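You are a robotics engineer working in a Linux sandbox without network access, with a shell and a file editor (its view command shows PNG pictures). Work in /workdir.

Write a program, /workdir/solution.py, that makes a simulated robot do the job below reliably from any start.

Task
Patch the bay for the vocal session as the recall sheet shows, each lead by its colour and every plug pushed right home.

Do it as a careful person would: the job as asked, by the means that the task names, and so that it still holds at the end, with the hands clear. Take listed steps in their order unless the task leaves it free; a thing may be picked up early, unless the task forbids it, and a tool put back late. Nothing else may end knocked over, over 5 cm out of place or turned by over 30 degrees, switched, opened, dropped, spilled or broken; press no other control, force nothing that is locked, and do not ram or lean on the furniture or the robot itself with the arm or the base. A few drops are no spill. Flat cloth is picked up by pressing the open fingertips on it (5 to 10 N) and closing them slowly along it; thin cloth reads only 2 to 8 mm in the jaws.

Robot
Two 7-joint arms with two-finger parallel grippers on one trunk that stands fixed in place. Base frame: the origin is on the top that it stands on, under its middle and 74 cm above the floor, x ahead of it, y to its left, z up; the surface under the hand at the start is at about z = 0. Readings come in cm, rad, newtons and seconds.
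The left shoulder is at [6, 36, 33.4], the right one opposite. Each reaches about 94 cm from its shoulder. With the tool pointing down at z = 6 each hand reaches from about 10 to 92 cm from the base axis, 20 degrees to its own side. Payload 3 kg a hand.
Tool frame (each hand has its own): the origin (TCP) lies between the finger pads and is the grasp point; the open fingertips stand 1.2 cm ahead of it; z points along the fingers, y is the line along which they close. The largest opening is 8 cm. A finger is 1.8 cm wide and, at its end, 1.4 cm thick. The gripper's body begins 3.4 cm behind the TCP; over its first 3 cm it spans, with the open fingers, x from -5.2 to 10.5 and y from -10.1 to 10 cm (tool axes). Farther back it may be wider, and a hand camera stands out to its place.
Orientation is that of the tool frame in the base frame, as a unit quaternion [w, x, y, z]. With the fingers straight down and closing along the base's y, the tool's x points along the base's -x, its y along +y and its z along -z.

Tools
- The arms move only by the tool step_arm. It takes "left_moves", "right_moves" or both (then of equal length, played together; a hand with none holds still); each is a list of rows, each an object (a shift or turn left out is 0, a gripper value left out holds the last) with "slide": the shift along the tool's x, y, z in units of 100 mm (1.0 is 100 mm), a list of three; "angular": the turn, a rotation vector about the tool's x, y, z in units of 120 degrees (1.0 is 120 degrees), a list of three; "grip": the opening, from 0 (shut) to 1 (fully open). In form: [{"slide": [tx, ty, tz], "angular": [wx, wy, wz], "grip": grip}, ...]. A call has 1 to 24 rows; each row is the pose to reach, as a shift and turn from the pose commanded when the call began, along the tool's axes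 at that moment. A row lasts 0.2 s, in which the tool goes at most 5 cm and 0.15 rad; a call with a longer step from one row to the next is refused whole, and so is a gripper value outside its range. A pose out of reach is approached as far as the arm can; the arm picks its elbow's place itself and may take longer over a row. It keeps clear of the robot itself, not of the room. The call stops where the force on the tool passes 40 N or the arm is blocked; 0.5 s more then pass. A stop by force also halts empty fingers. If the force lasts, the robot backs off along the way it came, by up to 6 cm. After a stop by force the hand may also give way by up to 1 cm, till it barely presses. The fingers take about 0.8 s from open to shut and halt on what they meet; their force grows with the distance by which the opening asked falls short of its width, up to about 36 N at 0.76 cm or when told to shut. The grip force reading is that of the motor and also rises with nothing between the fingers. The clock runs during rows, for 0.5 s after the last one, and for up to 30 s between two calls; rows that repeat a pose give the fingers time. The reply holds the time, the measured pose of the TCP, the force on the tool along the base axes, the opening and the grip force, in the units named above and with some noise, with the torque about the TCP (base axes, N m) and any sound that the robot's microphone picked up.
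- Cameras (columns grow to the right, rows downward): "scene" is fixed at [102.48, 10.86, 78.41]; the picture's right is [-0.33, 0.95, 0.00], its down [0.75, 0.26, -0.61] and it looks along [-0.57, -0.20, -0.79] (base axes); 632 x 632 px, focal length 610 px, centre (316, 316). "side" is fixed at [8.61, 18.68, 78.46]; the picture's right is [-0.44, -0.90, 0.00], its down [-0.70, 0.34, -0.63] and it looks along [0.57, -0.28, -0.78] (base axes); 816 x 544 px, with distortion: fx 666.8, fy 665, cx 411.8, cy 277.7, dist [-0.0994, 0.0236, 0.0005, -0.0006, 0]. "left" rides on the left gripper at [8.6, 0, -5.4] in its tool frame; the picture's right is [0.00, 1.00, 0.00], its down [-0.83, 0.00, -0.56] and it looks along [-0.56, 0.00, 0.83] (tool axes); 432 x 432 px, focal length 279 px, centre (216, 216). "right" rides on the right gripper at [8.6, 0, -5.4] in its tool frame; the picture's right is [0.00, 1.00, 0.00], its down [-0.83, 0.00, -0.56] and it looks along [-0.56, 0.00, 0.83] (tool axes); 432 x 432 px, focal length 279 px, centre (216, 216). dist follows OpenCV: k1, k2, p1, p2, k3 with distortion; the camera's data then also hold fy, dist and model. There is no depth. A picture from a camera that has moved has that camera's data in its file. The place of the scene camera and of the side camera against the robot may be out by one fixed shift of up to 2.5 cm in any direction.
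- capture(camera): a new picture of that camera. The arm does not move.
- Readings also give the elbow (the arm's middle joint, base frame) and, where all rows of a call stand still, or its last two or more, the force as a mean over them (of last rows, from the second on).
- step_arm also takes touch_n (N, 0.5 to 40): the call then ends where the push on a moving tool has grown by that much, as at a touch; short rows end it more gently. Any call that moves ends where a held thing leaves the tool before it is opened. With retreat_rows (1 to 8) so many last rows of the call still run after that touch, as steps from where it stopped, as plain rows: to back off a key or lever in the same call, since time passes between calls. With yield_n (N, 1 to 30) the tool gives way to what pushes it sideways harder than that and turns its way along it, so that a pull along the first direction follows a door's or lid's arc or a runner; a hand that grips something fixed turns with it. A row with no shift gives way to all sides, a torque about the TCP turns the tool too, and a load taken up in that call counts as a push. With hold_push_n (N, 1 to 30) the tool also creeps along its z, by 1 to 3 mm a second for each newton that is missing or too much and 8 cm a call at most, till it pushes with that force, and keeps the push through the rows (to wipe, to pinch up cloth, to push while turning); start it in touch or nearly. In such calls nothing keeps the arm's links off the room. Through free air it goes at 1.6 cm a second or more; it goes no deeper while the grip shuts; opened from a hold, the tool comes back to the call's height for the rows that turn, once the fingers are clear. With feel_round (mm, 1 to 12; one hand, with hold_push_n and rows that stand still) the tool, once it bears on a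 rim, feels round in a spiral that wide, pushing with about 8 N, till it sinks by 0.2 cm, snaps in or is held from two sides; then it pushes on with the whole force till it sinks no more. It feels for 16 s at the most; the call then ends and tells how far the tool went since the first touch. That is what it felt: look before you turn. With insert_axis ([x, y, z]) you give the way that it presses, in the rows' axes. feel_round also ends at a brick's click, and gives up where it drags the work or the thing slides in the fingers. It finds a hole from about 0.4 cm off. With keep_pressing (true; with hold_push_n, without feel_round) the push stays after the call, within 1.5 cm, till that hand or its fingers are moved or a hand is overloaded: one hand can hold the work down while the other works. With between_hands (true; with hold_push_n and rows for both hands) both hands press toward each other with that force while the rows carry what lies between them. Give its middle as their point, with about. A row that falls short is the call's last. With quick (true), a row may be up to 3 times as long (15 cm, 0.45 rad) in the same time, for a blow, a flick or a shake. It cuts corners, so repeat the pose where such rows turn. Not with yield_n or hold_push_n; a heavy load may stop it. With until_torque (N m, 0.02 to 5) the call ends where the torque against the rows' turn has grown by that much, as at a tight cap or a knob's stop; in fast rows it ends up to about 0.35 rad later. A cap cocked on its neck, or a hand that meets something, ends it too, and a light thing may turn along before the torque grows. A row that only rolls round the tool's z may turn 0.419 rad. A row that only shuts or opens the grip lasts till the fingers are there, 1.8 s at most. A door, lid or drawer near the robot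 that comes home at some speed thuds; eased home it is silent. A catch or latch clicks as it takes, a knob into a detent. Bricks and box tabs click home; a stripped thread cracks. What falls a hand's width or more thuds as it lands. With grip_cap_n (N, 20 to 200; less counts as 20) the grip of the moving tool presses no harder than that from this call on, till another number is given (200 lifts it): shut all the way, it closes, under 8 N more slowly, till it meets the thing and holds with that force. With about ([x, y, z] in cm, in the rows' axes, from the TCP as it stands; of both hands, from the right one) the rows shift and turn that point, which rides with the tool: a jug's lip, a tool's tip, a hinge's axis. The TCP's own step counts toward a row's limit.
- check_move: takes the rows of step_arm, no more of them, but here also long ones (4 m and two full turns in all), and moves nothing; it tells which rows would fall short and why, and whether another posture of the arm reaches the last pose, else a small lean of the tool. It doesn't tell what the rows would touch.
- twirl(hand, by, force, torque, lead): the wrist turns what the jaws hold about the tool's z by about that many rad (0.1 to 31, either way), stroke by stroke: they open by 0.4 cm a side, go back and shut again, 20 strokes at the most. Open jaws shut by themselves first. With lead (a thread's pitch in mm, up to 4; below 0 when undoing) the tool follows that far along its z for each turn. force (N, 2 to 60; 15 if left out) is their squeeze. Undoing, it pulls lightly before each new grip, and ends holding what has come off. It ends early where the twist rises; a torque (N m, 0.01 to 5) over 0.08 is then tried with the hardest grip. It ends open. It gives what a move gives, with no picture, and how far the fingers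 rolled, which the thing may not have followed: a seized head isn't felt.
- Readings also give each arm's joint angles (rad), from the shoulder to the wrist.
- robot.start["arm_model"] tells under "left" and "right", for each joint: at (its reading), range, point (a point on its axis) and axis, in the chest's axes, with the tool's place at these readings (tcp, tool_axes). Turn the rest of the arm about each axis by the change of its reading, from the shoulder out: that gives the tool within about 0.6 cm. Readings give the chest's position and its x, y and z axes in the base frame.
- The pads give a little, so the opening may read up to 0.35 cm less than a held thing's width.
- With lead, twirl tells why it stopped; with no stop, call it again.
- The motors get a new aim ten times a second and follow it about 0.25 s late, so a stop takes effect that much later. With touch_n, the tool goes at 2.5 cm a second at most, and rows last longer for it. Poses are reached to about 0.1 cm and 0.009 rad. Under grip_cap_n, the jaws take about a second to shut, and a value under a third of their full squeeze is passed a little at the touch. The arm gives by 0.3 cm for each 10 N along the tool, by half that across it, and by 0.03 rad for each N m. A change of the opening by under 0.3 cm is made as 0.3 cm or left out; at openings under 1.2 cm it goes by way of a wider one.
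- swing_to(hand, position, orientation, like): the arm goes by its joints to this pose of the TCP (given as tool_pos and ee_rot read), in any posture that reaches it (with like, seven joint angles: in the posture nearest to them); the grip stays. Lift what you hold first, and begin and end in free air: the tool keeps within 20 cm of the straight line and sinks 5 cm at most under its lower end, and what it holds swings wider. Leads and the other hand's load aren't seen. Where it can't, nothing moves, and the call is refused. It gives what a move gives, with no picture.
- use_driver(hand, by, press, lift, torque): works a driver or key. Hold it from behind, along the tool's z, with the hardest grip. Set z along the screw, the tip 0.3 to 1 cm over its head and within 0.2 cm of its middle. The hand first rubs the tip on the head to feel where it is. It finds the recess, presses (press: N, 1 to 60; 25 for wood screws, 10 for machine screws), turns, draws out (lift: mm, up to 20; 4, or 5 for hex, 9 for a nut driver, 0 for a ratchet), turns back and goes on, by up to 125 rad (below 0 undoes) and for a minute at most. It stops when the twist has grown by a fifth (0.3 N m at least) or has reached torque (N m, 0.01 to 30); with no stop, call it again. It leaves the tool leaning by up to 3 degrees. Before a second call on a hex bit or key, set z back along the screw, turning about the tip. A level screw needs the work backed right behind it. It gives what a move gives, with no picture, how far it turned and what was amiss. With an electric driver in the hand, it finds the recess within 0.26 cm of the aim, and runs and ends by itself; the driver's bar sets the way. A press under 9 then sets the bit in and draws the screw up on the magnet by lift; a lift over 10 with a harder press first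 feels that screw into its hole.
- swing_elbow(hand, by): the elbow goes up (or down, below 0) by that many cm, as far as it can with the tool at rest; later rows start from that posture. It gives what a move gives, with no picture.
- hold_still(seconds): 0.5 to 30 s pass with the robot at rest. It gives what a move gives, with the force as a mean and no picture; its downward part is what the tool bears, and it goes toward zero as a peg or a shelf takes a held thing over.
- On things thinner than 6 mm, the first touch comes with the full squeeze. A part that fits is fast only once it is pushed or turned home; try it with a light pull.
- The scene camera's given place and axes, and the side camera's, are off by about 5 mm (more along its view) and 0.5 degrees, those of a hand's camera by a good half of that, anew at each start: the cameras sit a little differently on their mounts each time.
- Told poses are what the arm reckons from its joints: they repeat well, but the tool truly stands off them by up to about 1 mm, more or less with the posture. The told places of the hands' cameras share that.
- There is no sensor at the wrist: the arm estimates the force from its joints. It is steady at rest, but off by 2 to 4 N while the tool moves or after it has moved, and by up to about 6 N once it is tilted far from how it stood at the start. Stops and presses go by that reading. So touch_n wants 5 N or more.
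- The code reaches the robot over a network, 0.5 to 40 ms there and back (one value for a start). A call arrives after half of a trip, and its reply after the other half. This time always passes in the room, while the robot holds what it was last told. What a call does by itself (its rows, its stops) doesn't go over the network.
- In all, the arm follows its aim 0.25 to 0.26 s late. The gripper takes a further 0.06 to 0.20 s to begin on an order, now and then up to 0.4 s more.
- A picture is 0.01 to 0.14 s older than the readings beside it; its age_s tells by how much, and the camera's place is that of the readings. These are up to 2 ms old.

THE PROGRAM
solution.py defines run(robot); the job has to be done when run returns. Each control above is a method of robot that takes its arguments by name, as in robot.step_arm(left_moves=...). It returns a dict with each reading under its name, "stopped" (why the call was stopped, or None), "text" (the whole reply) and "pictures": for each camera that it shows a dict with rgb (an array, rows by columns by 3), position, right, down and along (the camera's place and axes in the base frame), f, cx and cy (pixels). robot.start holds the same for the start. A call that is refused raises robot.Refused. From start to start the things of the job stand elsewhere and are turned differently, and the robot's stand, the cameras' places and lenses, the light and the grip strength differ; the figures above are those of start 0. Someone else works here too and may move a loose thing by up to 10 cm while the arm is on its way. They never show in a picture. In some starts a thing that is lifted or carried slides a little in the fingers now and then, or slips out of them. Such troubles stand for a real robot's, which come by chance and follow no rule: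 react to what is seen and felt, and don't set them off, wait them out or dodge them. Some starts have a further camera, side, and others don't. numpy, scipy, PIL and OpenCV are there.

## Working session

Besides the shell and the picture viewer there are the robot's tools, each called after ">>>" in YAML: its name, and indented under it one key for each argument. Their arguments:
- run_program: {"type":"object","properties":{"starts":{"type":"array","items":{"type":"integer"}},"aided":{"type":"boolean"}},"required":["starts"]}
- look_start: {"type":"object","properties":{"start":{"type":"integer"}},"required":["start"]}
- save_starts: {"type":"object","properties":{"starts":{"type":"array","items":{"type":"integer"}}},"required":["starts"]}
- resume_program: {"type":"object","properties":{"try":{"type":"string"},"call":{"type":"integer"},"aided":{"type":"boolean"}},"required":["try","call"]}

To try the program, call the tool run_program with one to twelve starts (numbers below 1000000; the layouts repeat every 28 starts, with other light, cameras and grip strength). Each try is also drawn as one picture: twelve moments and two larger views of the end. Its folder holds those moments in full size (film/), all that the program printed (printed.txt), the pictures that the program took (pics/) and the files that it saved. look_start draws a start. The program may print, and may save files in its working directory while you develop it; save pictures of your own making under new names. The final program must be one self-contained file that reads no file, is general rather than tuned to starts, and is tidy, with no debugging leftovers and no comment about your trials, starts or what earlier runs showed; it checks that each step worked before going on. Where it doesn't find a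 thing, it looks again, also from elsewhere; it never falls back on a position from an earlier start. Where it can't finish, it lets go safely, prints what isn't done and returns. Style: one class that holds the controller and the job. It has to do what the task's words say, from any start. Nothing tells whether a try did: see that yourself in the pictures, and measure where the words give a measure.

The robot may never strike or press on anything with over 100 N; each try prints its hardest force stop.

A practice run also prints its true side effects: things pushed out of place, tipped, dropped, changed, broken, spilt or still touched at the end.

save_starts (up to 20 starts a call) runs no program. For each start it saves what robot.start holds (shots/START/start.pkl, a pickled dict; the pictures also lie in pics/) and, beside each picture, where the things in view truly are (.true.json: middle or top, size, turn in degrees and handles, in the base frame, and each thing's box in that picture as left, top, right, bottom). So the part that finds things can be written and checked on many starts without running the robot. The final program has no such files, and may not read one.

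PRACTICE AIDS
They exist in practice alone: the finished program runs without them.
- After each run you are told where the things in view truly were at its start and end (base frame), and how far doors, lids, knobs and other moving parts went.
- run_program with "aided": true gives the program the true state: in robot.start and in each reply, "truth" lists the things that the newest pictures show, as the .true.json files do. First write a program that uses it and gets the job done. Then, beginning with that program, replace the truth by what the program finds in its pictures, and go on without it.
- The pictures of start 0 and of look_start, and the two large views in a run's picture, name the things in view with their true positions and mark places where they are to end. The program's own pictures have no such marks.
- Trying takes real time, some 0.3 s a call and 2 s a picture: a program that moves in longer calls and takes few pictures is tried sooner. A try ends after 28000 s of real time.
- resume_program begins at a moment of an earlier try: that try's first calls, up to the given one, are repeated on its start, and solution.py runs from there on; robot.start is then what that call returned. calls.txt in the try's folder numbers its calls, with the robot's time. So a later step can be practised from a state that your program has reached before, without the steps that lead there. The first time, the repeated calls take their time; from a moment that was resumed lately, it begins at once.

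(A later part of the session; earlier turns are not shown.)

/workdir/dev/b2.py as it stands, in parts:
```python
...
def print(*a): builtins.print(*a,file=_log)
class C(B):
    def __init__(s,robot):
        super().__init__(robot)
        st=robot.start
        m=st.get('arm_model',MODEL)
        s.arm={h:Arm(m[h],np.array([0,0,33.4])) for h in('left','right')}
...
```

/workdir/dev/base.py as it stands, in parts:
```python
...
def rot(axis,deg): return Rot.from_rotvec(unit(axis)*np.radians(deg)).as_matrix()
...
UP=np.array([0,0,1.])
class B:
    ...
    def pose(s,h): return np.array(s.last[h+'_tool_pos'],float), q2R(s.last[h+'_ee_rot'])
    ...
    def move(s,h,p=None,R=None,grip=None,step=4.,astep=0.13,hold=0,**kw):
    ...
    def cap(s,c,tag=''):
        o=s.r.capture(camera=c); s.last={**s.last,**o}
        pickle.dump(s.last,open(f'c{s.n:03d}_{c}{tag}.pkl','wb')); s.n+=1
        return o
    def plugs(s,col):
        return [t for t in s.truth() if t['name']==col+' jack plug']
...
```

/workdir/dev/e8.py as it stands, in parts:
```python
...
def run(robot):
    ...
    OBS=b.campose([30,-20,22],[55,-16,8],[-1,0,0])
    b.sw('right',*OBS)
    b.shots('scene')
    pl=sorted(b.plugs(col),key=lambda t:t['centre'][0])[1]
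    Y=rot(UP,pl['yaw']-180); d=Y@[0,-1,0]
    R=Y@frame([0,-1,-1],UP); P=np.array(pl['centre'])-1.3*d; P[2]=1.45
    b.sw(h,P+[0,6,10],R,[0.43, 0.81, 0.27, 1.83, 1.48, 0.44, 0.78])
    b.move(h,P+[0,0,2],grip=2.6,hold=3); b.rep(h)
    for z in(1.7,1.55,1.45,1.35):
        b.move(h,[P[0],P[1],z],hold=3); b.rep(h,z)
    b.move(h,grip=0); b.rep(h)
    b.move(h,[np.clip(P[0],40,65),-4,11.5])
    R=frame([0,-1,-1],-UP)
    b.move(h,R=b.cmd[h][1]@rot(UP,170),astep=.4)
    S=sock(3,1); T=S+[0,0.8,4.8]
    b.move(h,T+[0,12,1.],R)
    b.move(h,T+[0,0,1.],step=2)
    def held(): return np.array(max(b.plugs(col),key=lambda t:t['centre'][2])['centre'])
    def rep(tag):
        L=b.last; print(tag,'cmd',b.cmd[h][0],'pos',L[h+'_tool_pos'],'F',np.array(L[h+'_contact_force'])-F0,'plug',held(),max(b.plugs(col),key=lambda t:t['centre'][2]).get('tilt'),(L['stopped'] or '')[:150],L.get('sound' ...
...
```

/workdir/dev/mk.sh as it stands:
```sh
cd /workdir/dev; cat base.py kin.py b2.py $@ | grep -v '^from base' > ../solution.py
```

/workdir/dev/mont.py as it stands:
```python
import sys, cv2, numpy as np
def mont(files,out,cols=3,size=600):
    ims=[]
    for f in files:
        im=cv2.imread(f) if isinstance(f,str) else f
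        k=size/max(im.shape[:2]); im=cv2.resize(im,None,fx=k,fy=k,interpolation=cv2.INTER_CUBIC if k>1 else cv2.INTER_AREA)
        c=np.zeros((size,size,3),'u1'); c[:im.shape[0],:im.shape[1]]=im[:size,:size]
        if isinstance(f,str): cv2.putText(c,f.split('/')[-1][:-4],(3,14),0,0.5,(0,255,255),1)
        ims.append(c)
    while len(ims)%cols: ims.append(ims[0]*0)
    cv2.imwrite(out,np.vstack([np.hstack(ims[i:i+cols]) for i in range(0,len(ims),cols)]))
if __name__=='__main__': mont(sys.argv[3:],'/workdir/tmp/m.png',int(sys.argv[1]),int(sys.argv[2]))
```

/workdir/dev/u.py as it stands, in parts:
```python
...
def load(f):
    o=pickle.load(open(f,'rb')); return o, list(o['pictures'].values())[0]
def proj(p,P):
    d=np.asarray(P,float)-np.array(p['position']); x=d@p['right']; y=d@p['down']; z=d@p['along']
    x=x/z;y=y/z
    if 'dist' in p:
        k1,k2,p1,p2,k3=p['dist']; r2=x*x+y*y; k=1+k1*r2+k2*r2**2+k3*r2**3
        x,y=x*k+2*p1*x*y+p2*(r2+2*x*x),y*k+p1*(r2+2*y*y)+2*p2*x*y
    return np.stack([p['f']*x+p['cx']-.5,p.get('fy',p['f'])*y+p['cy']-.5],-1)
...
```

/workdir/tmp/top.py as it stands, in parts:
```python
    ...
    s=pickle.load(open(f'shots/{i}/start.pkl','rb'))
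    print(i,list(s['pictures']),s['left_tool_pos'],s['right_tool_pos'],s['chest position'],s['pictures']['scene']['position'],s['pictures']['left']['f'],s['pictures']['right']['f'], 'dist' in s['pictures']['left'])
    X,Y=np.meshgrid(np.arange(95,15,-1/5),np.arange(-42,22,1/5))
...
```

View /workdir/tmp/m1.png

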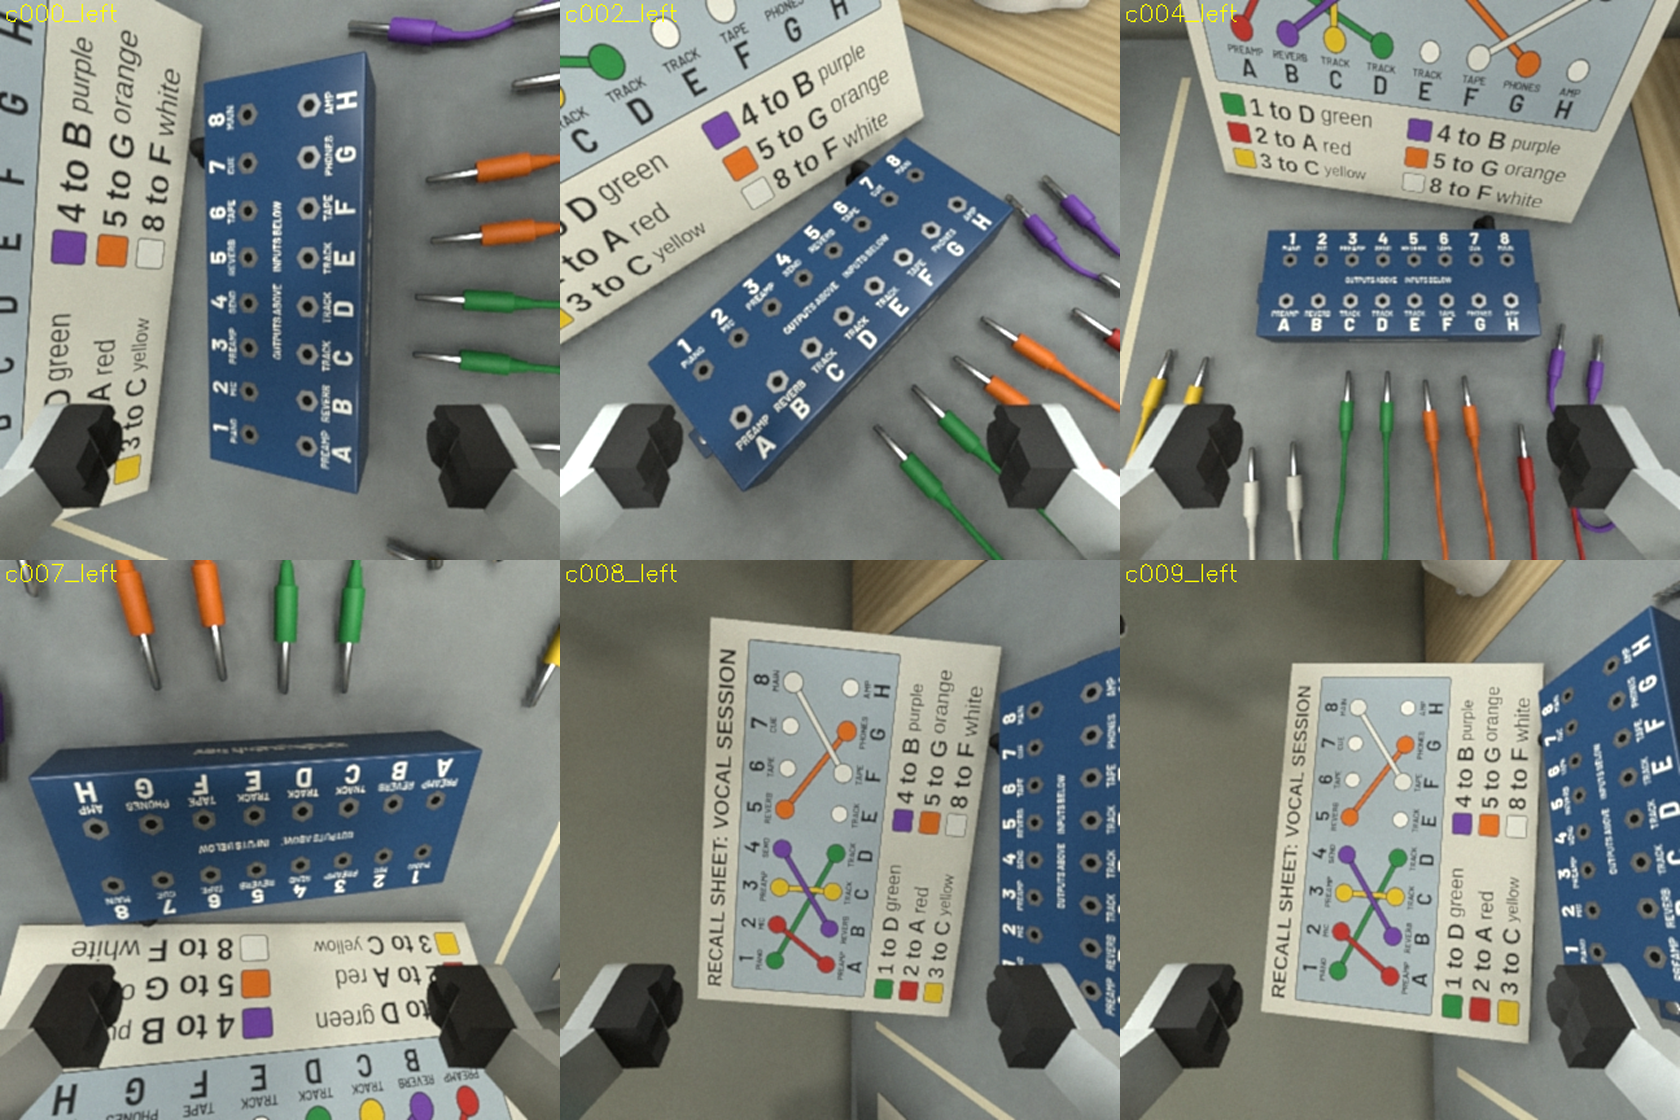

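View /workdir/tmp/m.png

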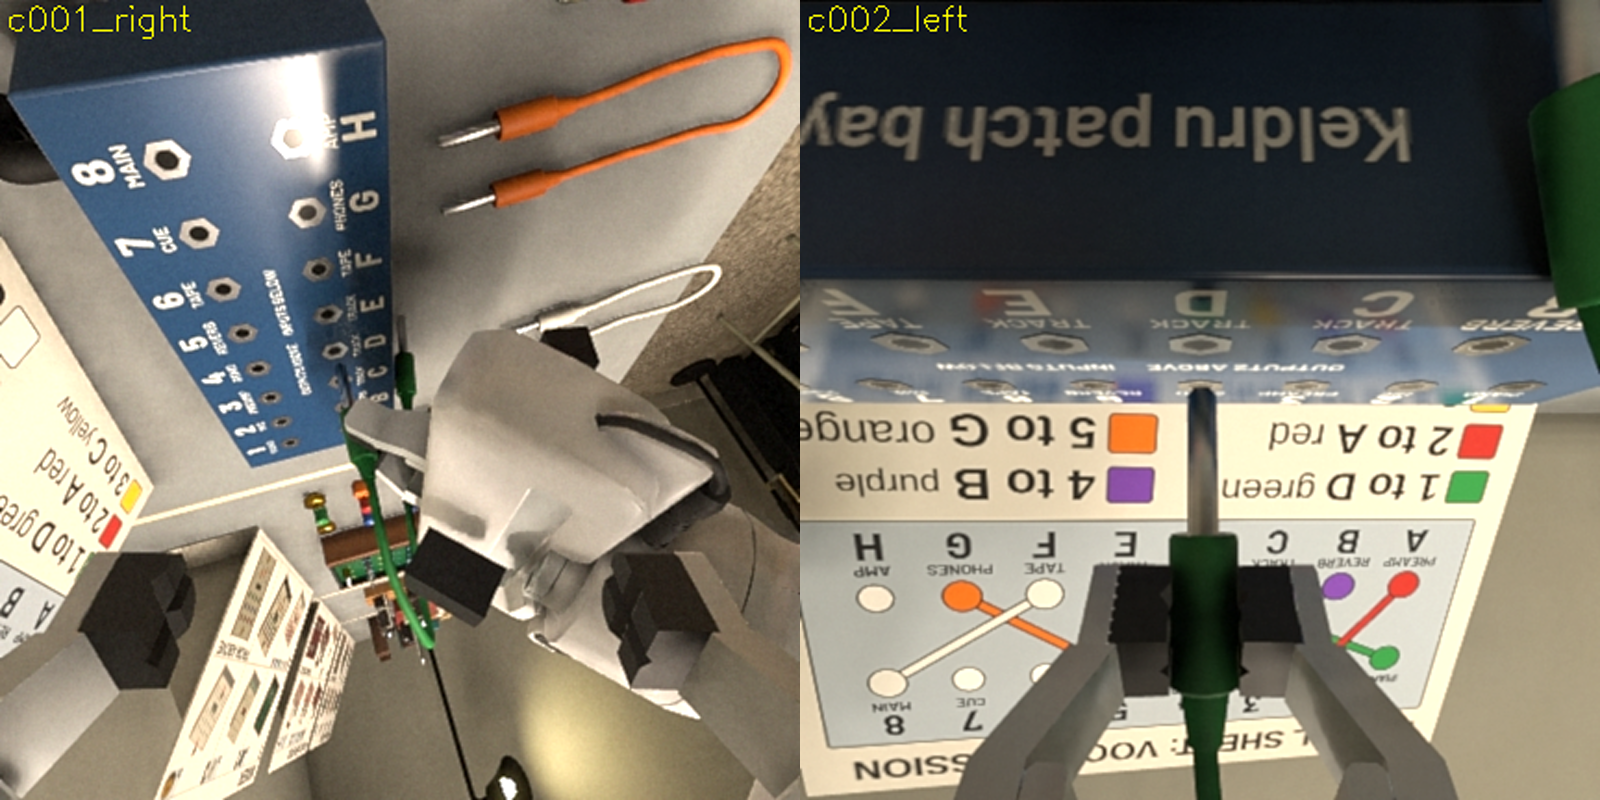

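```bash
cd /workdir/dev; python3 - <<'E'
s=open('e8.py').read()
a=s.index("    Cm=R@")
s=s[:a]+'''    def tilt(): return max(b.plugs(col),key=lambda t:t['centre'][2]).get('tilt')
    tests=[[(3,0),(6,0),(9,0),(0,3)],[(-3,0),(3,0),(-6,0),(6,0)],[(-3,0),(-6,0),(-9,0),(0,-3)],[(0,2),(0,-2),(0,5),(12,0)]][V]
    for n,(a,a2) in enumerate(tests):
        b.cmd[h]=b.pose(h)
        b.move(h,S+[0,0.8,6.5],rot([1,0,0],10)@R,hold=3); b.cap('scene'); b.cap('left'); p0=tilt()-10
        R2=rot([0,1,0],a2)@rot([1,0,0],a-p0)@R; u=rot([0,1,0],a2)@rot([1,0,0],a)@UP
        b.move(h,R=R2,hold=3); F0=np.array(b.last[h+'_contact_force'])
        off=held()-3.4*u-b.pose(h)[0]; print('=== tilt',a,a2,'pitch was',p0,'tip',off)
        b.move(h,S+[0,0,.3]-off,hold=2); rep('above')
        b.move(h,hold=3,hold_push_n=30,feel_round=6,insert_axis=(R2.T@-UP).tolist()); rep('feel'); print(b.last['time_s'],{k:v for k,v in b.last.items() if 'went' in k or 'mean' in k or 'sound' in k})
        if held()[2]>5.45:
            b.move(h,hold=3,hold_push_n=30,feel_round=3,insert_axis=(R2.T@-UP).tolist()); rep('again'); print(b.last['time_s'])
        b.move(h,hold=10,hold_push_n=28,insert_axis=(R2.T@-UP).tolist()); rep('plain push'); print({k:v for k,v in b.last.items() if 'went' in k or 'mean' in k or 'sound' in k})
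        b.move(h,b.cmd[h][0]+[0,0,4],step=.5)
    print(time.time()-t)
'''
s=s.replace("(1.7,1.55,1.45,1.35)","(1.45,)")
open('e9.py','w').write(s)
E
sh mk.sh e9.py
```

```text
(no output)
```

>>> run_program:
  starts: [0,28,56,84]
  aided: true

```text
start 0: the program ran to its end; ended at 100 s after 46 calls; force stops 0; side effects: pb green a is still touched; pb green lead is still touched; picture: runs/012_start0/film.png
truly, at the start (base frame, cm): green jack lead middle [55.4, 0.6, 0.4]; green jack plug middle [57.2, -9.2, 0.7], turned 179.0 degrees; green jack plug middle [53.2, -9.2, 0.7], turned 179.0 degrees; red jack lead middle [37.6, 5.6, 0.4]; red jack plug middle [39.9, -4.1, 0.7], turned -178.0 degrees; red jack plug middle [36.0, -4.2, 0.7], turned -178.0 degrees; yellow jack lead middle [76.4, -1.5, 0.4]; yellow jack plug middle [76.5, -11.5, 0.7], turned 169.0 degrees; yellow jack plug middle [72.6, -10.7, 0.7], turned 169.0 degrees; purple jack lead middle [33.9, -4.1, 0.3]; purple jack plug middle [35.4, -14.2, 0.7], turned 163.0 degrees; purple jack plug middle [31.6, -13.0, 0.7], turned 163.0 degrees; orange jack lead middle [46.0, 1.2, 0.4]; orange jack plug middle [49.0, -8.3, 0.7], turned -174.0 degrees; orange jack plug middle [45.0, -8.8, 0.7], turned -174.0 degrees; white jack lead middle [62.8, 7.4, 0.4]
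truly, at the end (base frame, cm): green jack lead middle [58.7, -17.9, 14.5]; green jack plug middle [53.6, -18.9, 8.2], turned 7.0 degrees; green jack plug middle [58.2, -14.3, 3.3], turned 2.0 degrees; red jack lead middle [37.6, 5.6, 0.4]; red jack plug middle [39.9, -4.1, 0.7], turned -178.0 degrees; red jack plug middle [36.0, -4.2, 0.7], turned -178.0 degrees; yellow jack lead middle [76.4, -1.5, 0.4]; yellow jack plug middle [76.5, -11.5, 0.7], turned 169.0 degrees; yellow jack plug middle [72.6, -10.7, 0.7], turned 169.0 degrees; purple jack lead middle [33.9, -4.1, 0.3]; purple jack plug middle [35.4, -14.2, 0.7], turned 163.0 degrees; purple jack plug middle [31.6, -13.0, 0.7], turned 163.0 degrees; orange jack lead middle [46.0, 1.2, 0.4]; orange jack plug middle [49.0, -8.3, 0.7], turned -174.0 degrees; orange jack plug middle [45.0, -8.8, 0.7], turned -174.0 degrees; white jack lead middle [62.7, 7.4, 0.4]

start 28: the program ran to its end; ended at 102 s after 46 calls; force stops 0; side effects: pb green a is still touched; picture: runs/012_start28/film.png
truly, at the start (base frame, cm): green jack lead middle [55.4, 0.6, 0.4]; green jack plug middle [57.2, -9.2, 0.7], turned 179.0 degrees; green jack plug middle [53.2, -9.2, 0.7], turned 179.0 degrees; red jack lead middle [37.6, 5.6, 0.4]; red jack plug middle [39.9, -4.1, 0.7], turned -178.0 degrees; red jack plug middle [36.0, -4.2, 0.7], turned -178.0 degrees; yellow jack lead middle [76.4, -1.5, 0.4]; yellow jack plug middle [76.5, -11.5, 0.7], turned 169.0 degrees; yellow jack plug middle [72.6, -10.7, 0.7], turned 169.0 degrees; purple jack lead middle [33.9, -4.1, 0.3]; purple jack plug middle [35.4, -14.2, 0.7], turned 163.0 degrees; purple jack plug middle [31.6, -13.0, 0.7], turned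 163.0 degrees; orange jack lead middle [46.0, 1.2, 0.4]; orange jack plug middle [49.0, -8.3, 0.7], turned -174.0 degrees; orange jack plug middle [45.0, -8.8, 0.7], turned -174.0 degrees; white jack lead middle [62.8, 7.4, 0.4]
truly, at the end (base frame, cm): green jack lead middle [58.8, -17.5, 14.7]; green jack plug middle [53.5, -18.9, 8.4], turned 12.0 degrees; green jack plug middle [58.5, -14.4, 3.3], turned 11.0 degrees; red jack lead middle [37.6, 5.6, 0.4]; red jack plug middle [39.9, -4.1, 0.7], turned -178.0 degrees; red jack plug middle [36.0, -4.2, 0.7], turned -178.0 degrees; yellow jack lead middle [76.4, -1.5, 0.4]; yellow jack plug middle [76.5, -11.5, 0.7], turned 169.0 degrees; yellow jack plug middle [72.6, -10.7, 0.7], turned 169.0 degrees; purple jack lead middle [33.9, -4.1, 0.3]; purple jack plug middle [35.4, -14.2, 0.7], turned 163.0 degrees; purple jack plug middle [31.6, -13.0, 0.7], turned 163.0 degrees; orange jack lead middle [46.0, 1.2, 0.4]; orange jack plug middle [49.0, -8.3, 0.7], turned -174.0 degrees; orange jack plug middle [45.0, -8.8, 0.7], turned -174.0 degrees; white jack lead middle [62.7, 7.4, 0.4]

start 56: the program ran to its end; ended at 110 s after 48 calls; force stops 1, the hardest at 40 N; side effects: pb green a is still touched; picture: runs/012_start56/film.png
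truly, at the start (base frame, cm): green jack lead middle [55.4, 0.6, 0.4]; green jack plug middle [57.2, -9.2, 0.7], turned 179.0 degrees; green jack plug middle [53.2, -9.2, 0.7], turned 179.0 degrees; red jack lead middle [37.6, 5.6, 0.4]; red jack plug middle [39.9, -4.1, 0.7], turned -178.0 degrees; red jack plug middle [36.0, -4.2, 0.7], turned -178.0 degrees; yellow jack lead middle [76.4, -1.5, 0.4]; yellow jack plug middle [76.5, -11.5, 0.7], turned 169.0 degrees; yellow jack plug middle [72.6, -10.7, 0.7], turned 169.0 degrees; purple jack lead middle [33.9, -4.1, 0.3]; purple jack plug middle [35.4, -14.2, 0.7], turned 163.0 degrees; purple jack plug middle [31.6, -13.0, 0.7], turned 163.0 degrees; orange jack lead middle [46.0, 1.2, 0.4]; orange jack plug middle [49.0, -8.3, 0.7], turned -174.0 degrees; orange jack plug middle [45.0, -8.8, 0.7], turned -174.0 degrees; white jack lead middle [62.8, 7.4, 0.4]
truly, at the end (base frame, cm): green jack lead middle [58.6, -17.3, 14.7]; green jack plug middle [53.5, -18.9, 8.4], turned 5.0 degrees; green jack plug middle [58.2, -14.4, 3.3], turned 11.0 degrees; red jack lead middle [37.6, 5.6, 0.4]; red jack plug middle [39.9, -4.1, 0.7], turned -178.0 degrees; red jack plug middle [36.0, -4.2, 0.7], turned -178.0 degrees; yellow jack lead middle [76.4, -1.5, 0.4]; yellow jack plug middle [76.5, -11.5, 0.7], turned 169.0 degrees; yellow jack plug middle [72.6, -10.7, 0.7], turned 169.0 degrees; purple jack lead middle [33.9, -4.1, 0.3]; purple jack plug middle [35.4, -14.2, 0.7], turned 163.0 degrees; purple jack plug middle [31.6, -13.0, 0.7], turned 163.0 degrees; orange jack lead middle [46.0, 1.2, 0.4]; orange jack plug middle [49.0, -8.3, 0.7], turned -174.0 degrees; orange jack plug middle [45.0, -8.8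, 0.7], turned -174.0 degrees; white jack lead middle [62.7, 7.4, 0.4]

start 84: the program ran to its end; ended at 90 s after 45 calls; force stops 1, the hardest at 40 N; side effects: pb green a is still touched; picture: runs/012_start84/film.png
truly, at the start (base frame, cm): green jack lead middle [55.4, 0.6, 0.4]; green jack plug middle [57.2, -9.2, 0.7], turned 179.0 degrees; green jack plug middle [53.2, -9.2, 0.7], turned 179.0 degrees; red jack lead middle [37.6, 5.6, 0.4]; red jack plug middle [39.9, -4.1, 0.7], turned -178.0 degrees; red jack plug middle [36.0, -4.2, 0.7], turned -178.0 degrees; yellow jack lead middle [76.4, -1.5, 0.4]; yellow jack plug middle [76.5, -11.5, 0.7], turned 169.0 degrees; yellow jack plug middle [72.6, -10.7, 0.7], turned 169.0 degrees; purple jack lead middle [33.9, -4.1, 0.3]; purple jack plug middle [35.4, -14.2, 0.7], turned 163.0 degrees; purple jack plug middle [31.6, -13.0, 0.7], turned 163.0 degrees; orange jack lead middle [46.0, 1.2, 0.4]; orange jack plug middle [49.0, -8.3, 0.7], turned -174.0 degrees; orange jack plug middle [45.0, -8.8, 0.7], turned -174.0 degrees; white jack lead middle [62.8, 7.4, 0.4]
truly, at the end (base frame, cm): green jack lead middle [59.0, -18.5, 15.6]; green jack plug middle [53.3, -19.5, 11.8], turned 8.0 degrees; green jack plug middle [58.5, -14.3, 3.4], turned 12.0 degrees; red jack lead middle [37.6, 5.6, 0.4]; red jack plug middle [39.9, -4.1, 0.7], turned -178.0 degrees; red jack plug middle [36.0, -4.2, 0.7], turned -178.0 degrees; yellow jack lead middle [76.4, -1.5, 0.4]; yellow jack plug middle [76.5, -11.5, 0.7], turned 169.0 degrees; yellow jack plug middle [72.6, -10.7, 0.7], turned 169.0 degrees; purple jack lead middle [33.9, -4.1, 0.3]; purple jack plug middle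 [35.4, -14.2, 0.7], turned 163.0 degrees; purple jack plug middle [31.6, -13.0, 0.7], turned 163.0 degrees; orange jack lead middle [46.0, 1.2, 0.4]; orange jack plug middle [49.0, -8.3, 0.7], turned -174.0 degrees; orange jack plug middle [45.0, -8.8, 0.7], turned -174.0 degrees; white jack lead middle [62.7, 7.4, 0.4]
```

```bash
cd /workdir; for d in runs/012_*; do echo $d; tail -n +8 $d/log.txt | sed 's/  */ /g; s/; the commanded pose is now.*//; s/stopped in row . (left hand)//; s/cmd \[[^]]*\]//'| cut -c1-230 ; done | head -c 14000
```

```text
runs/012_start0
=== tilt 3 0 pitch was 0 tip [-0.04 -0.57 -4.81]
above  pos [53.62, -18.35, 10.07] F [-0.5 0.4 -0.4] plug [ 53.6 -19.1 8.7] 3 
feel  pos [53.54, -18.1, 6.7] F [ 0.4 -0.5 1.3] plug [ 53.6 -18.9 5.4] 0 : it sank and bears again, or is held from two sides
29.5 {'left_mean force': [-0.03, 0.24, 10.11], 'right_mean force': [1.04, 0.64, 0.72], 'the left tool went since the first touch': [-0.05, 0.22, -2.09]}
plain push  pos [53.56, -18.13, 6.69] F [-6.2 5.8 25.1] plug [ 53.6 -18.9 5.4] 0 
{'left_mean force': [-5.86, 5.34, 24.78], 'right_mean force': [0.93, 0.61, 0.68]}
=== tilt 6 0 pitch was 0 tip [ 0. -0.24 -4.79]
above  pos [53.62, -18.72, 10.12] F [-0.9 0.5 0.9] plug [ 53.6 -19.4 8.7] 7 
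feel  pos [53.61, -18.61, 8.96] F [0.6 1.7 1.9] plug [ 53.6 -19.2 7.6] 7 : it sank and bears again, or is held from two sides
41.1 {'left_mean force': [-0.37, 0.38, 8.6], 'right_mean force': [0.96, 0.64, 0.73], 'the left tool went since the first touch': [-0.03, 0.1, -0.61]}
again  pos [53.5, -18.08, 6.65] F [0.1 0.1 1.9] plug [ 53.5 -18.9 5.4] 0 : it sank and bears again, or is held from two sides
51.4
plain push  pos [53.52, -18.1, 6.63] F [-7.1 7.1 27.3] plug [ 53.6 -18.9 5.4] 0 
{'left_mean force': [-6.12, 5.43, 24.96], 'right_mean force': [0.91, 0.49, 0.76]}
=== tilt 9 0 pitch was -2 tip [-0.06 -0.15 -4.69]
above  pos [53.72, -18.83, 9.93] F [ 0.9 -0.8 1. ] plug [ 53.7 -19.4 8.6] 9 
feel  pos [53.42, -18.42, 8.75] F [0.1 1.3 1.3] plug [ 53.5 -19.1 7.5] 5 : it sank and bears again, or is held from two sides
68.7 {'left_mean force': [1.2, -0.18, 7.87], 'right_mean force': [0.88, 0.4, 0.67], 'the left tool went since the first touch': [-0.23, 0.41, -0.33]}
again  pos [53.44, -18.31, 8.69] F [0. 1.4 1.3] plug [ 53.5 -19.1 7.4] 3 : the arm was blocked
76.2
plain push  pos [53.52, -18.39, 8.54] F [-8.2 8.8 27. ] plug [ 53.5 -19.1 7.3] 4 
{'left_mean force': [-7.15, 7.58, 23.82], 'right_mean force': [1.24, -0.48, 0.3]}
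=== tilt 0 3 pitch was -5 tip [-0.26 -0.82 -4.57]
above  pos [53.86, -18.1, 9.86] F [0.8 0.2 0.3] plug [ 53.8 -18.9 8.7] 4 
feel  pos [53.57, -18.07, 6.51] F [ 1.5 -1.2 0.7] plug [ 53.6 -18.9 5.4] 1 : it sank and bears again, or is held from two sides
95.0 {'left_mean force': [-0.37, -0.11, 9.84], 'right_mean force': [1.31, -0.45, 0.27], 'the left tool went since the first touch': [-0.26, 0.05, -2.14]}
plain push  pos [53.58, -18.07, 6.5] F [-7.3 7.5 26.7] plug [ 53.6 -18.9 5.4] 1 
{'left_mean force': [-6.8, 6.05, 24.79], 'right_mean force': [1.29, -0.53, 0.41]}
141.44165802001953
runs/012_start28
=== tilt -3 0 pitch was 0 tip [-0.07 -1.06 -4.61]
above  pos [53.64, -17.94, 9.84] F [-0.3 -0.7 1. ] plug [ 53.6 -18.8 8.7] 3 
feel  pos [53.61, -18.02, 6.48] F [-0.7 -0.9 1.3] plug [ 53.5 -18.9 5.4] 0 : it sank and bears again, or is held from two sides
28.8 {'left_mean force': [-3.76, 2.18, 9.98], 'right_mean force': [-1.04, -2.07, 0.37], 'the left tool went since the first touch': [-0.01, -0.13, -1.99]}
plain push  pos [53.65, -18.04, 6.46] F [-8.6 5.4 27.1] plug [ 53.6 -18.9 5.4] 0 
{'left_mean force': [-10.25, 7.49, 25.03], 'right_mean force': [-1.23, -2.51, 0.62]}
=== tilt 3 0 pitch was 6 tip [-0.1 -0.62 -4.52]
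above  pos [53.69, -18.31, 9.8] F [-1.5 -0.1 1.5] plug [ 53.6 -19.1 8.7] 3 
feel  pos [53.61, -18.02, 6.43] F [-3. -0.7 1.3] plug [ 53.6 -18.9 5.4] 0 : it sank and bears again, or is held from two sides
44.0 {'left_mean force': [-3.85, 2.52, 10.57], 'right_mean force': [-1.23, -2.55, 0.68], 'the left tool went since the first touch': [-0.04, 0.26, -2.14]}
plain push  pos [53.62, -18.02, 6.42] F [-10.4 7.9 27.7] plug [ 53.6 -18.9 5.4] 0 
{'left_mean force': [-11.46, 8.73, 25.28], 'right_mean force': [-0.69, -1.31, 0.64]}
=== tilt -6 0 pitch was 7 tip [-0.06 -1.28 -4.3 ]
above  pos [53.61, -17.72, 9.63] F [-0.3 -0.9 -0.1] plug [ 53.5 -18.7 8.7] 6 
feel  pos [53.62, -17.97, 6.36] F [-0.5 0. 1.2] plug [ 53.6 -18.9 5.5] 1 : it sank and bears again, or is held from two sides
62.0 {'left_mean force': [-4.74, 2.16, 9.61], 'right_mean force': [-0.69, -1.33, 0.68], 'the left tool went since the first touch': [-0.02, -0.28, -2.06]}
again  pos [53.61, -17.96, 6.35] F [-0.7 -1.6 0.8] plug [ 53.5 -18.9 5.5] 1 : it sank and bears again, or is held from two sides
68.4
plain push  pos [53.61, -17.95, 6.34] F [-6.3 4.9 25.2] plug [ 53.5 -18.9 5.5] 1 
{'left_mean force': [-9.29, 6.56, 25.09], 'right_mean force': [-1.4, -0.58, 1.36]}
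=== tilt 6 0 pitch was 13 tip [-0.07 -0.4 -4.39]
above  pos [53.67, -18.51, 9.72] F [0. 0.2 0.7] plug [ 53.6 -19.3 8.7] 6 
feel  pos [53.59, -18.0, 6.39] F [ 0.4 -0.6 2.7] plug [ 53.5 -18.9 5.5] 1 : it sank and bears again, or is held from two sides
90.7 {'left_mean force': [-2.3, 2.47, 9.01], 'right_mean force': [-1.83, 0.41, 0.96], 'the left tool went since the first touch': [-0.06, 0.49, -2.23]}
again  pos [53.58, -17.98, 6.38] F [-0.5 0.6 1.2] plug [ 53.5 -18.9 5.5] 1 : it sank and bears again, or is held from two sides
97.1
plain push  pos [53.59, -17.98, 6.37] F [-6.3 8.1 26.6] plug [ 53.5 -18.9 5.5] 1 
{'left_mean force': [-9.31, 9.53, 24.86], 'right_mean force': [-1.77, -0.71, 1.07]}
143.43692779541016
runs/012_start56
=== tilt -3 0 pitch was 0 tip [-0.08 -1.16 -4.55]
above  pos [53.61, -17.73, 9.85] F [ 0.4 -0.2 -0.1] plug [ 53.5 -18.7 8.7] 3 
feel  pos [53.55, -17.81, 8.39] F [ 0.5 0. -0.3] plug [ 53.5 -18.8 7.2] 3 : it sank and bears again, or is held from two sides
31.5 {'left_mean force': [-1.43, -0.16, 8.08], 'right_mean force': [-0.97, -0.35, -0.86], 'the left tool went since the first touch': [-0.16, -0.03, -0.21]}
again  pos [53.64, -17.96, 6.51] F [0.7 0.8 1.3] plug [ 53.5 -18.9 5.4] 1 : it sank and bears again, or is held from two sides
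39.2
plain push  pos [53.66, -17.97, 6.5] F [-5.5 6.1 26.3] plug [ 53.5 -18.9 5.4] 1 
{'left_mean force': [-6.58, 5.19, 24.8], 'right_mean force': [-0.91, -0.45, -1.08]}
=== tilt -6 0 pitch was 6 tip [-0.17 -1.35 -4.39]
above  pos [53.79, -17.73, 9.71] F [-1.5 -0.3 0.8] plug [ 53.7 -18.7 8.7] 6 
feel  pos [53.57, -17.67, 8.44] F [0.1 0.1 1.6] plug [ 53.5 -18.7 7.5] 5 : it sank and bears again, or is held from two sides
57.0 {'left_mean force': [-2.33, 1.19, 8.74], 'right_mean force': [-0.89, -0.5, -1.04], 'the left tool went since the first touch': [-0.2, -0.05, -0.12]}
again  pos [53.53, -17.7, 8.42] F [1.3 0.4 1.1] plug [ 53.4 -18.7 7.5] 5 : it sank and bears again, or is held from two sides
64.0
plain push  pos [53.59, -17.9, 7.61] F [-2.6 0.5 27.3] plug [ 53.5 -18.8 6.7] 2 
{'left_mean force': [-3.66, 1.79, 22.12], 'right_mean force': [-0.76, -0.38, -0.94]}
=== tilt -9 0 pitch was 12 tip [-0.13 -1.57 -4.18]
above  pos [53.76, -17.39, 9.51] F [-0.3 0.4 0.2] plug [ 53.7 -18.5 8.7] 9 
feel  pos [53.67, -17.31, 8.47] F [-1.6 0. 2.2] plug [ 53.6 -18.4 7.7] 10 : it sank and bears again, or is held from two sides
76.9 {'left_mean force': [-3.46, 3.11, 8.92], 'right_mean force': [-0.9, -0.45, -0.91], 'the left tool went since the first touch': [-0.1, 0.06, -0.54]}
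again  pos [53.61, -17.29, 8.41] F [ 0.5 -2.4 2.2] plug [ 53.5 -18.4 7.7] 10 : it sank and bears again, or is held from two sides
83.2
plain push  pos [53.63, -17.29, 8.4] F [-4.6 4.5 27.3] plug [ 53.5 -18.4 7.7] 10 
{'left_mean force': [-5.46, 5.49, 24.98], 'right_mean force': [-0.44, -0.59, -0.67]}
=== tilt 0 -3 pitch was 14 tip [ 0.17 -0.95 -4.37]
above  pos [53.41, -18.02, 9.69] F [-2. 0.7 0.7] plug [ 53.4 -19. 8.8] 3 
feel  pos [53.62, -17.91, 6.35] F [ 0.4 -0.5 2.8] plug [ 53.5 -18.9 5.5] 1 : the force on the tool passed its limit at 40 N (the readings are from after the stop)
98.3 {'left_mean force': [-0.63, 1.56, 10.25], 'right_mean force': [-0.27, -0.74, -0.78], 'the left tool went since the first touch': [0.16, 0.08, -1.93]}
again  pos [53.63, -17.89, 6.33] F [ 0.6 -1.5 1.3] plug [ 53.5 -18.9 5.5] 1 : it sank and bears again, or is held from two sides
105.5
plain push  pos [53.63, -17.89, 6.32] F [-4.3 6.3 26.9] plug [ 53.5 -18.9 5.5] 1 
{'left_mean force': [-4.45, 6.2, 25.36], 'right_mean force': [-0.44, -0.78, -0.22]}
147.86033177375793
runs/012_start84
=== tilt 0 2 pitch was 0 tip [-0.12 -0.83 -4.78]
above  pos [53.71, -18.14, 10.12] F [ 0.1 -0.9 0.6] plug [ 53.7 -18.9 8.8] 3 
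feel  pos [53.56, -18.11, 6.75] F [-1.1 -0.3 2.9] plug [ 53.6 -18.9 5.4] 0 : it sank and bears again, or is held from two sides
28.9 {'left_mean force': [-0.92, -0.31, 9.46], 'right_mean force': [1.21, -1.0, 0.15], 'the left tool went since the first touch': [-0.17, 0.04, -2.01]}
plain push  pos [53.58, -18.12, 6.73] F [-8.4 6.3 29.8] plug [ 53.6 -18.9 5.4] 0 
{'left_mean force': [-6.9, 4.86, 24.79], 'right_mean force': [1.63, -0.89, -0.04]}
=== tilt 0 -2 pitch was 2 tip [ 0.21 -0.87 -4.71]
above  pos [53.42, -18.12, 10.08] F [-0.1 0.1 1.1] plug [ 53.5 -18.9 8.8] 2 
feel  pos [53.52, -18.04, 6.71] F [0.7 0.5 1.8] plug [ 53.5 -18.9 5.4] 1 : it sank and bears again, or is held from two sides
42.7 {'left_mean force': [-0.52, 0.27, 8.9], 'right_mean force': [1.7, -0.91, 0.03], 'the left tool went since the first touch': [0.11, 0.04, -1.86]}
plain push  pos [53.53, -18.07, 6.68] F [-6. 7.2 30.6] plug [ 53.5 -18.9 5.4] 0 
{'left_mean force': [-5.18, 5.8, 25.3], 'right_mean force': [1.92, -1.06, 0.21]}
=== tilt 0 5 pitch was 3 tip [-0.39 -0.83 -4.7 ]
above  pos [53.99, -18.08, 10.02] F [0.3 0.6 0.9] plug [ 53.9 -18.9 8.7] 5 
feel  pos [53.59, -18.06, 6.64] F [ 0.3 -0.6 2.2] plug [ 53.6 -18.9 5.4] 1 : it sank and bears again, or is held from two sides
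61.7 {'left_mean force': [-0.05, 0.48, 8.75], 'right_mean force': [1.89, -1.07, 0.15], 'the left tool went since the first touch': [-0.31, 0.04, -2.17]}
plain push  pos [53.62, -18.09, 6.62] F [-9.1 7.3 29.2] plug [ 53.6 -18.9 5.4] 1 
{'left_mean force': [-7.94, 6.15, 24.71], 'right_mean force': [1.63, -0.74, 0.16]}
=== tilt 12 0 pitch was 4 tip [ 0.03 0.14 -4.72]
above  pos [53.54, -19.04, 9.97] F [0.9 0.3 0.1] plug [ 53.6 -19.6 8.6] 13 
feel  pos [53.35, -18.98, 9.07] F [1. 1.1 0.5] plug [ 53.4 -19.5 7.7] 13 : it sank and bears again, or is held from two sides
79.1 {'left_mean force': [0.82, -2.83, 7.37], 'right_mean force': [1.82, -0.79, 0.11], 'the left tool went since the first touch': [-0.18, 0.04, -0.12]}
again  pos [53.3, -18.88, 9.04] F [1.4 0.9 1. ] plug [ 53.4 -19.5 7.7] 12 : the arm was blocked
87.2
plain push  pos [53.3, -18.88, 9.04] F [1.4 1.2 1. ] plug [ 53.4 -19.5 7.7] 12 : the arm was blocked (arm near the other arm)
{}
131.35200834274292
```

```bash
cd /workdir/dev; python3 - <<'E'
from u import *
ims=[]
for s in (0,1,2,3,4,6,8,10,13,21,22,25):
    o=pickle.load(open(f'../shots/{s}/start.pkl','rb')); p=o['pictures']['scene']
    im=p['rgb'][:,:,::-1].copy()
    for z in range(0,40,5):
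        uv=proj(p,[10,0,z]); cv2.circle(im,tuple(int(x) for x in uv),3,(0,0,255),-1)
    cv2.putText(im,f"{s} {'side' in o['pictures']}",(3,26),0,1,(0,255,255),2)
    ims.append(im)
    print(s,o['chest position'],o['chest axes'][0],o['arm_model']['right']['point'][0],o['pictures'].get('side',{}).get('position'))
mont(ims,'../tmp/m.png',4,450)
E
```

```text
0 [-0.0, -0.02, 33.39] [1.0, 0.0, 0.0] [6.0, -36.0, 0.0] [ 8.61 18.68 78.46]
1 [0.0, 0.0, 33.41] [1.0, 0.0, 0.0] [6.0, -36.0, 0.0] [ 1.1  11.32 75.3 ]
2 [-0.01, 0.0, 33.41] [1.0, 0.0, 0.0] [6.0, -36.0, 0.0] [-13.28   6.48  60.82]
3 [0.02, -0.0, 33.38] [1.0, 0.0, 0.0] [6.0, -36.0, 0.0] [135.26  52.46 133.07]
4 [0.0, 0.0, 33.39] [1.0, 0.0, 0.0] [6.0, -36.0, 0.0] [156.84  40.3  126.06]
6 [0.01, 0.0, 33.4] [1.0, 0.0, 0.0] [6.0, -36.0, 0.0] [ 0.38 10.9  79.47]
8 [0.01, -0.0, 33.42] [1.0, 0.0, 0.0] [6.0, -36.0, 0.0] [-3.26  6.27 71.18]
10 [-0.01, 0.0, 33.4] [1.0, 0.0, 0.0] [6.0, -36.0, 0.0] [110.75  12.22  71.88]
13 [0.01, 0.0, 33.39] [1.0, 0.0, 0.0] [6.0, -36.0, 0.0] [-2.92  8.76 72.13]
21 [-0.01, 0.01, 33.41] [1.0, 0.0, 0.0] [6.0, -36.0, 0.0] [142.93  30.37  79.57]
22 [0.01, -0.01, 33.42] [1.0, 0.0, 0.0] [6.0, -36.0, 0.0] [161.37  58.88 109.13]
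25 [-0.02, 0.01, 33.39] [1.0, 0.0, 0.0] [6.0, -36.0, 0.0] [163.45  58.29 111.92]
```

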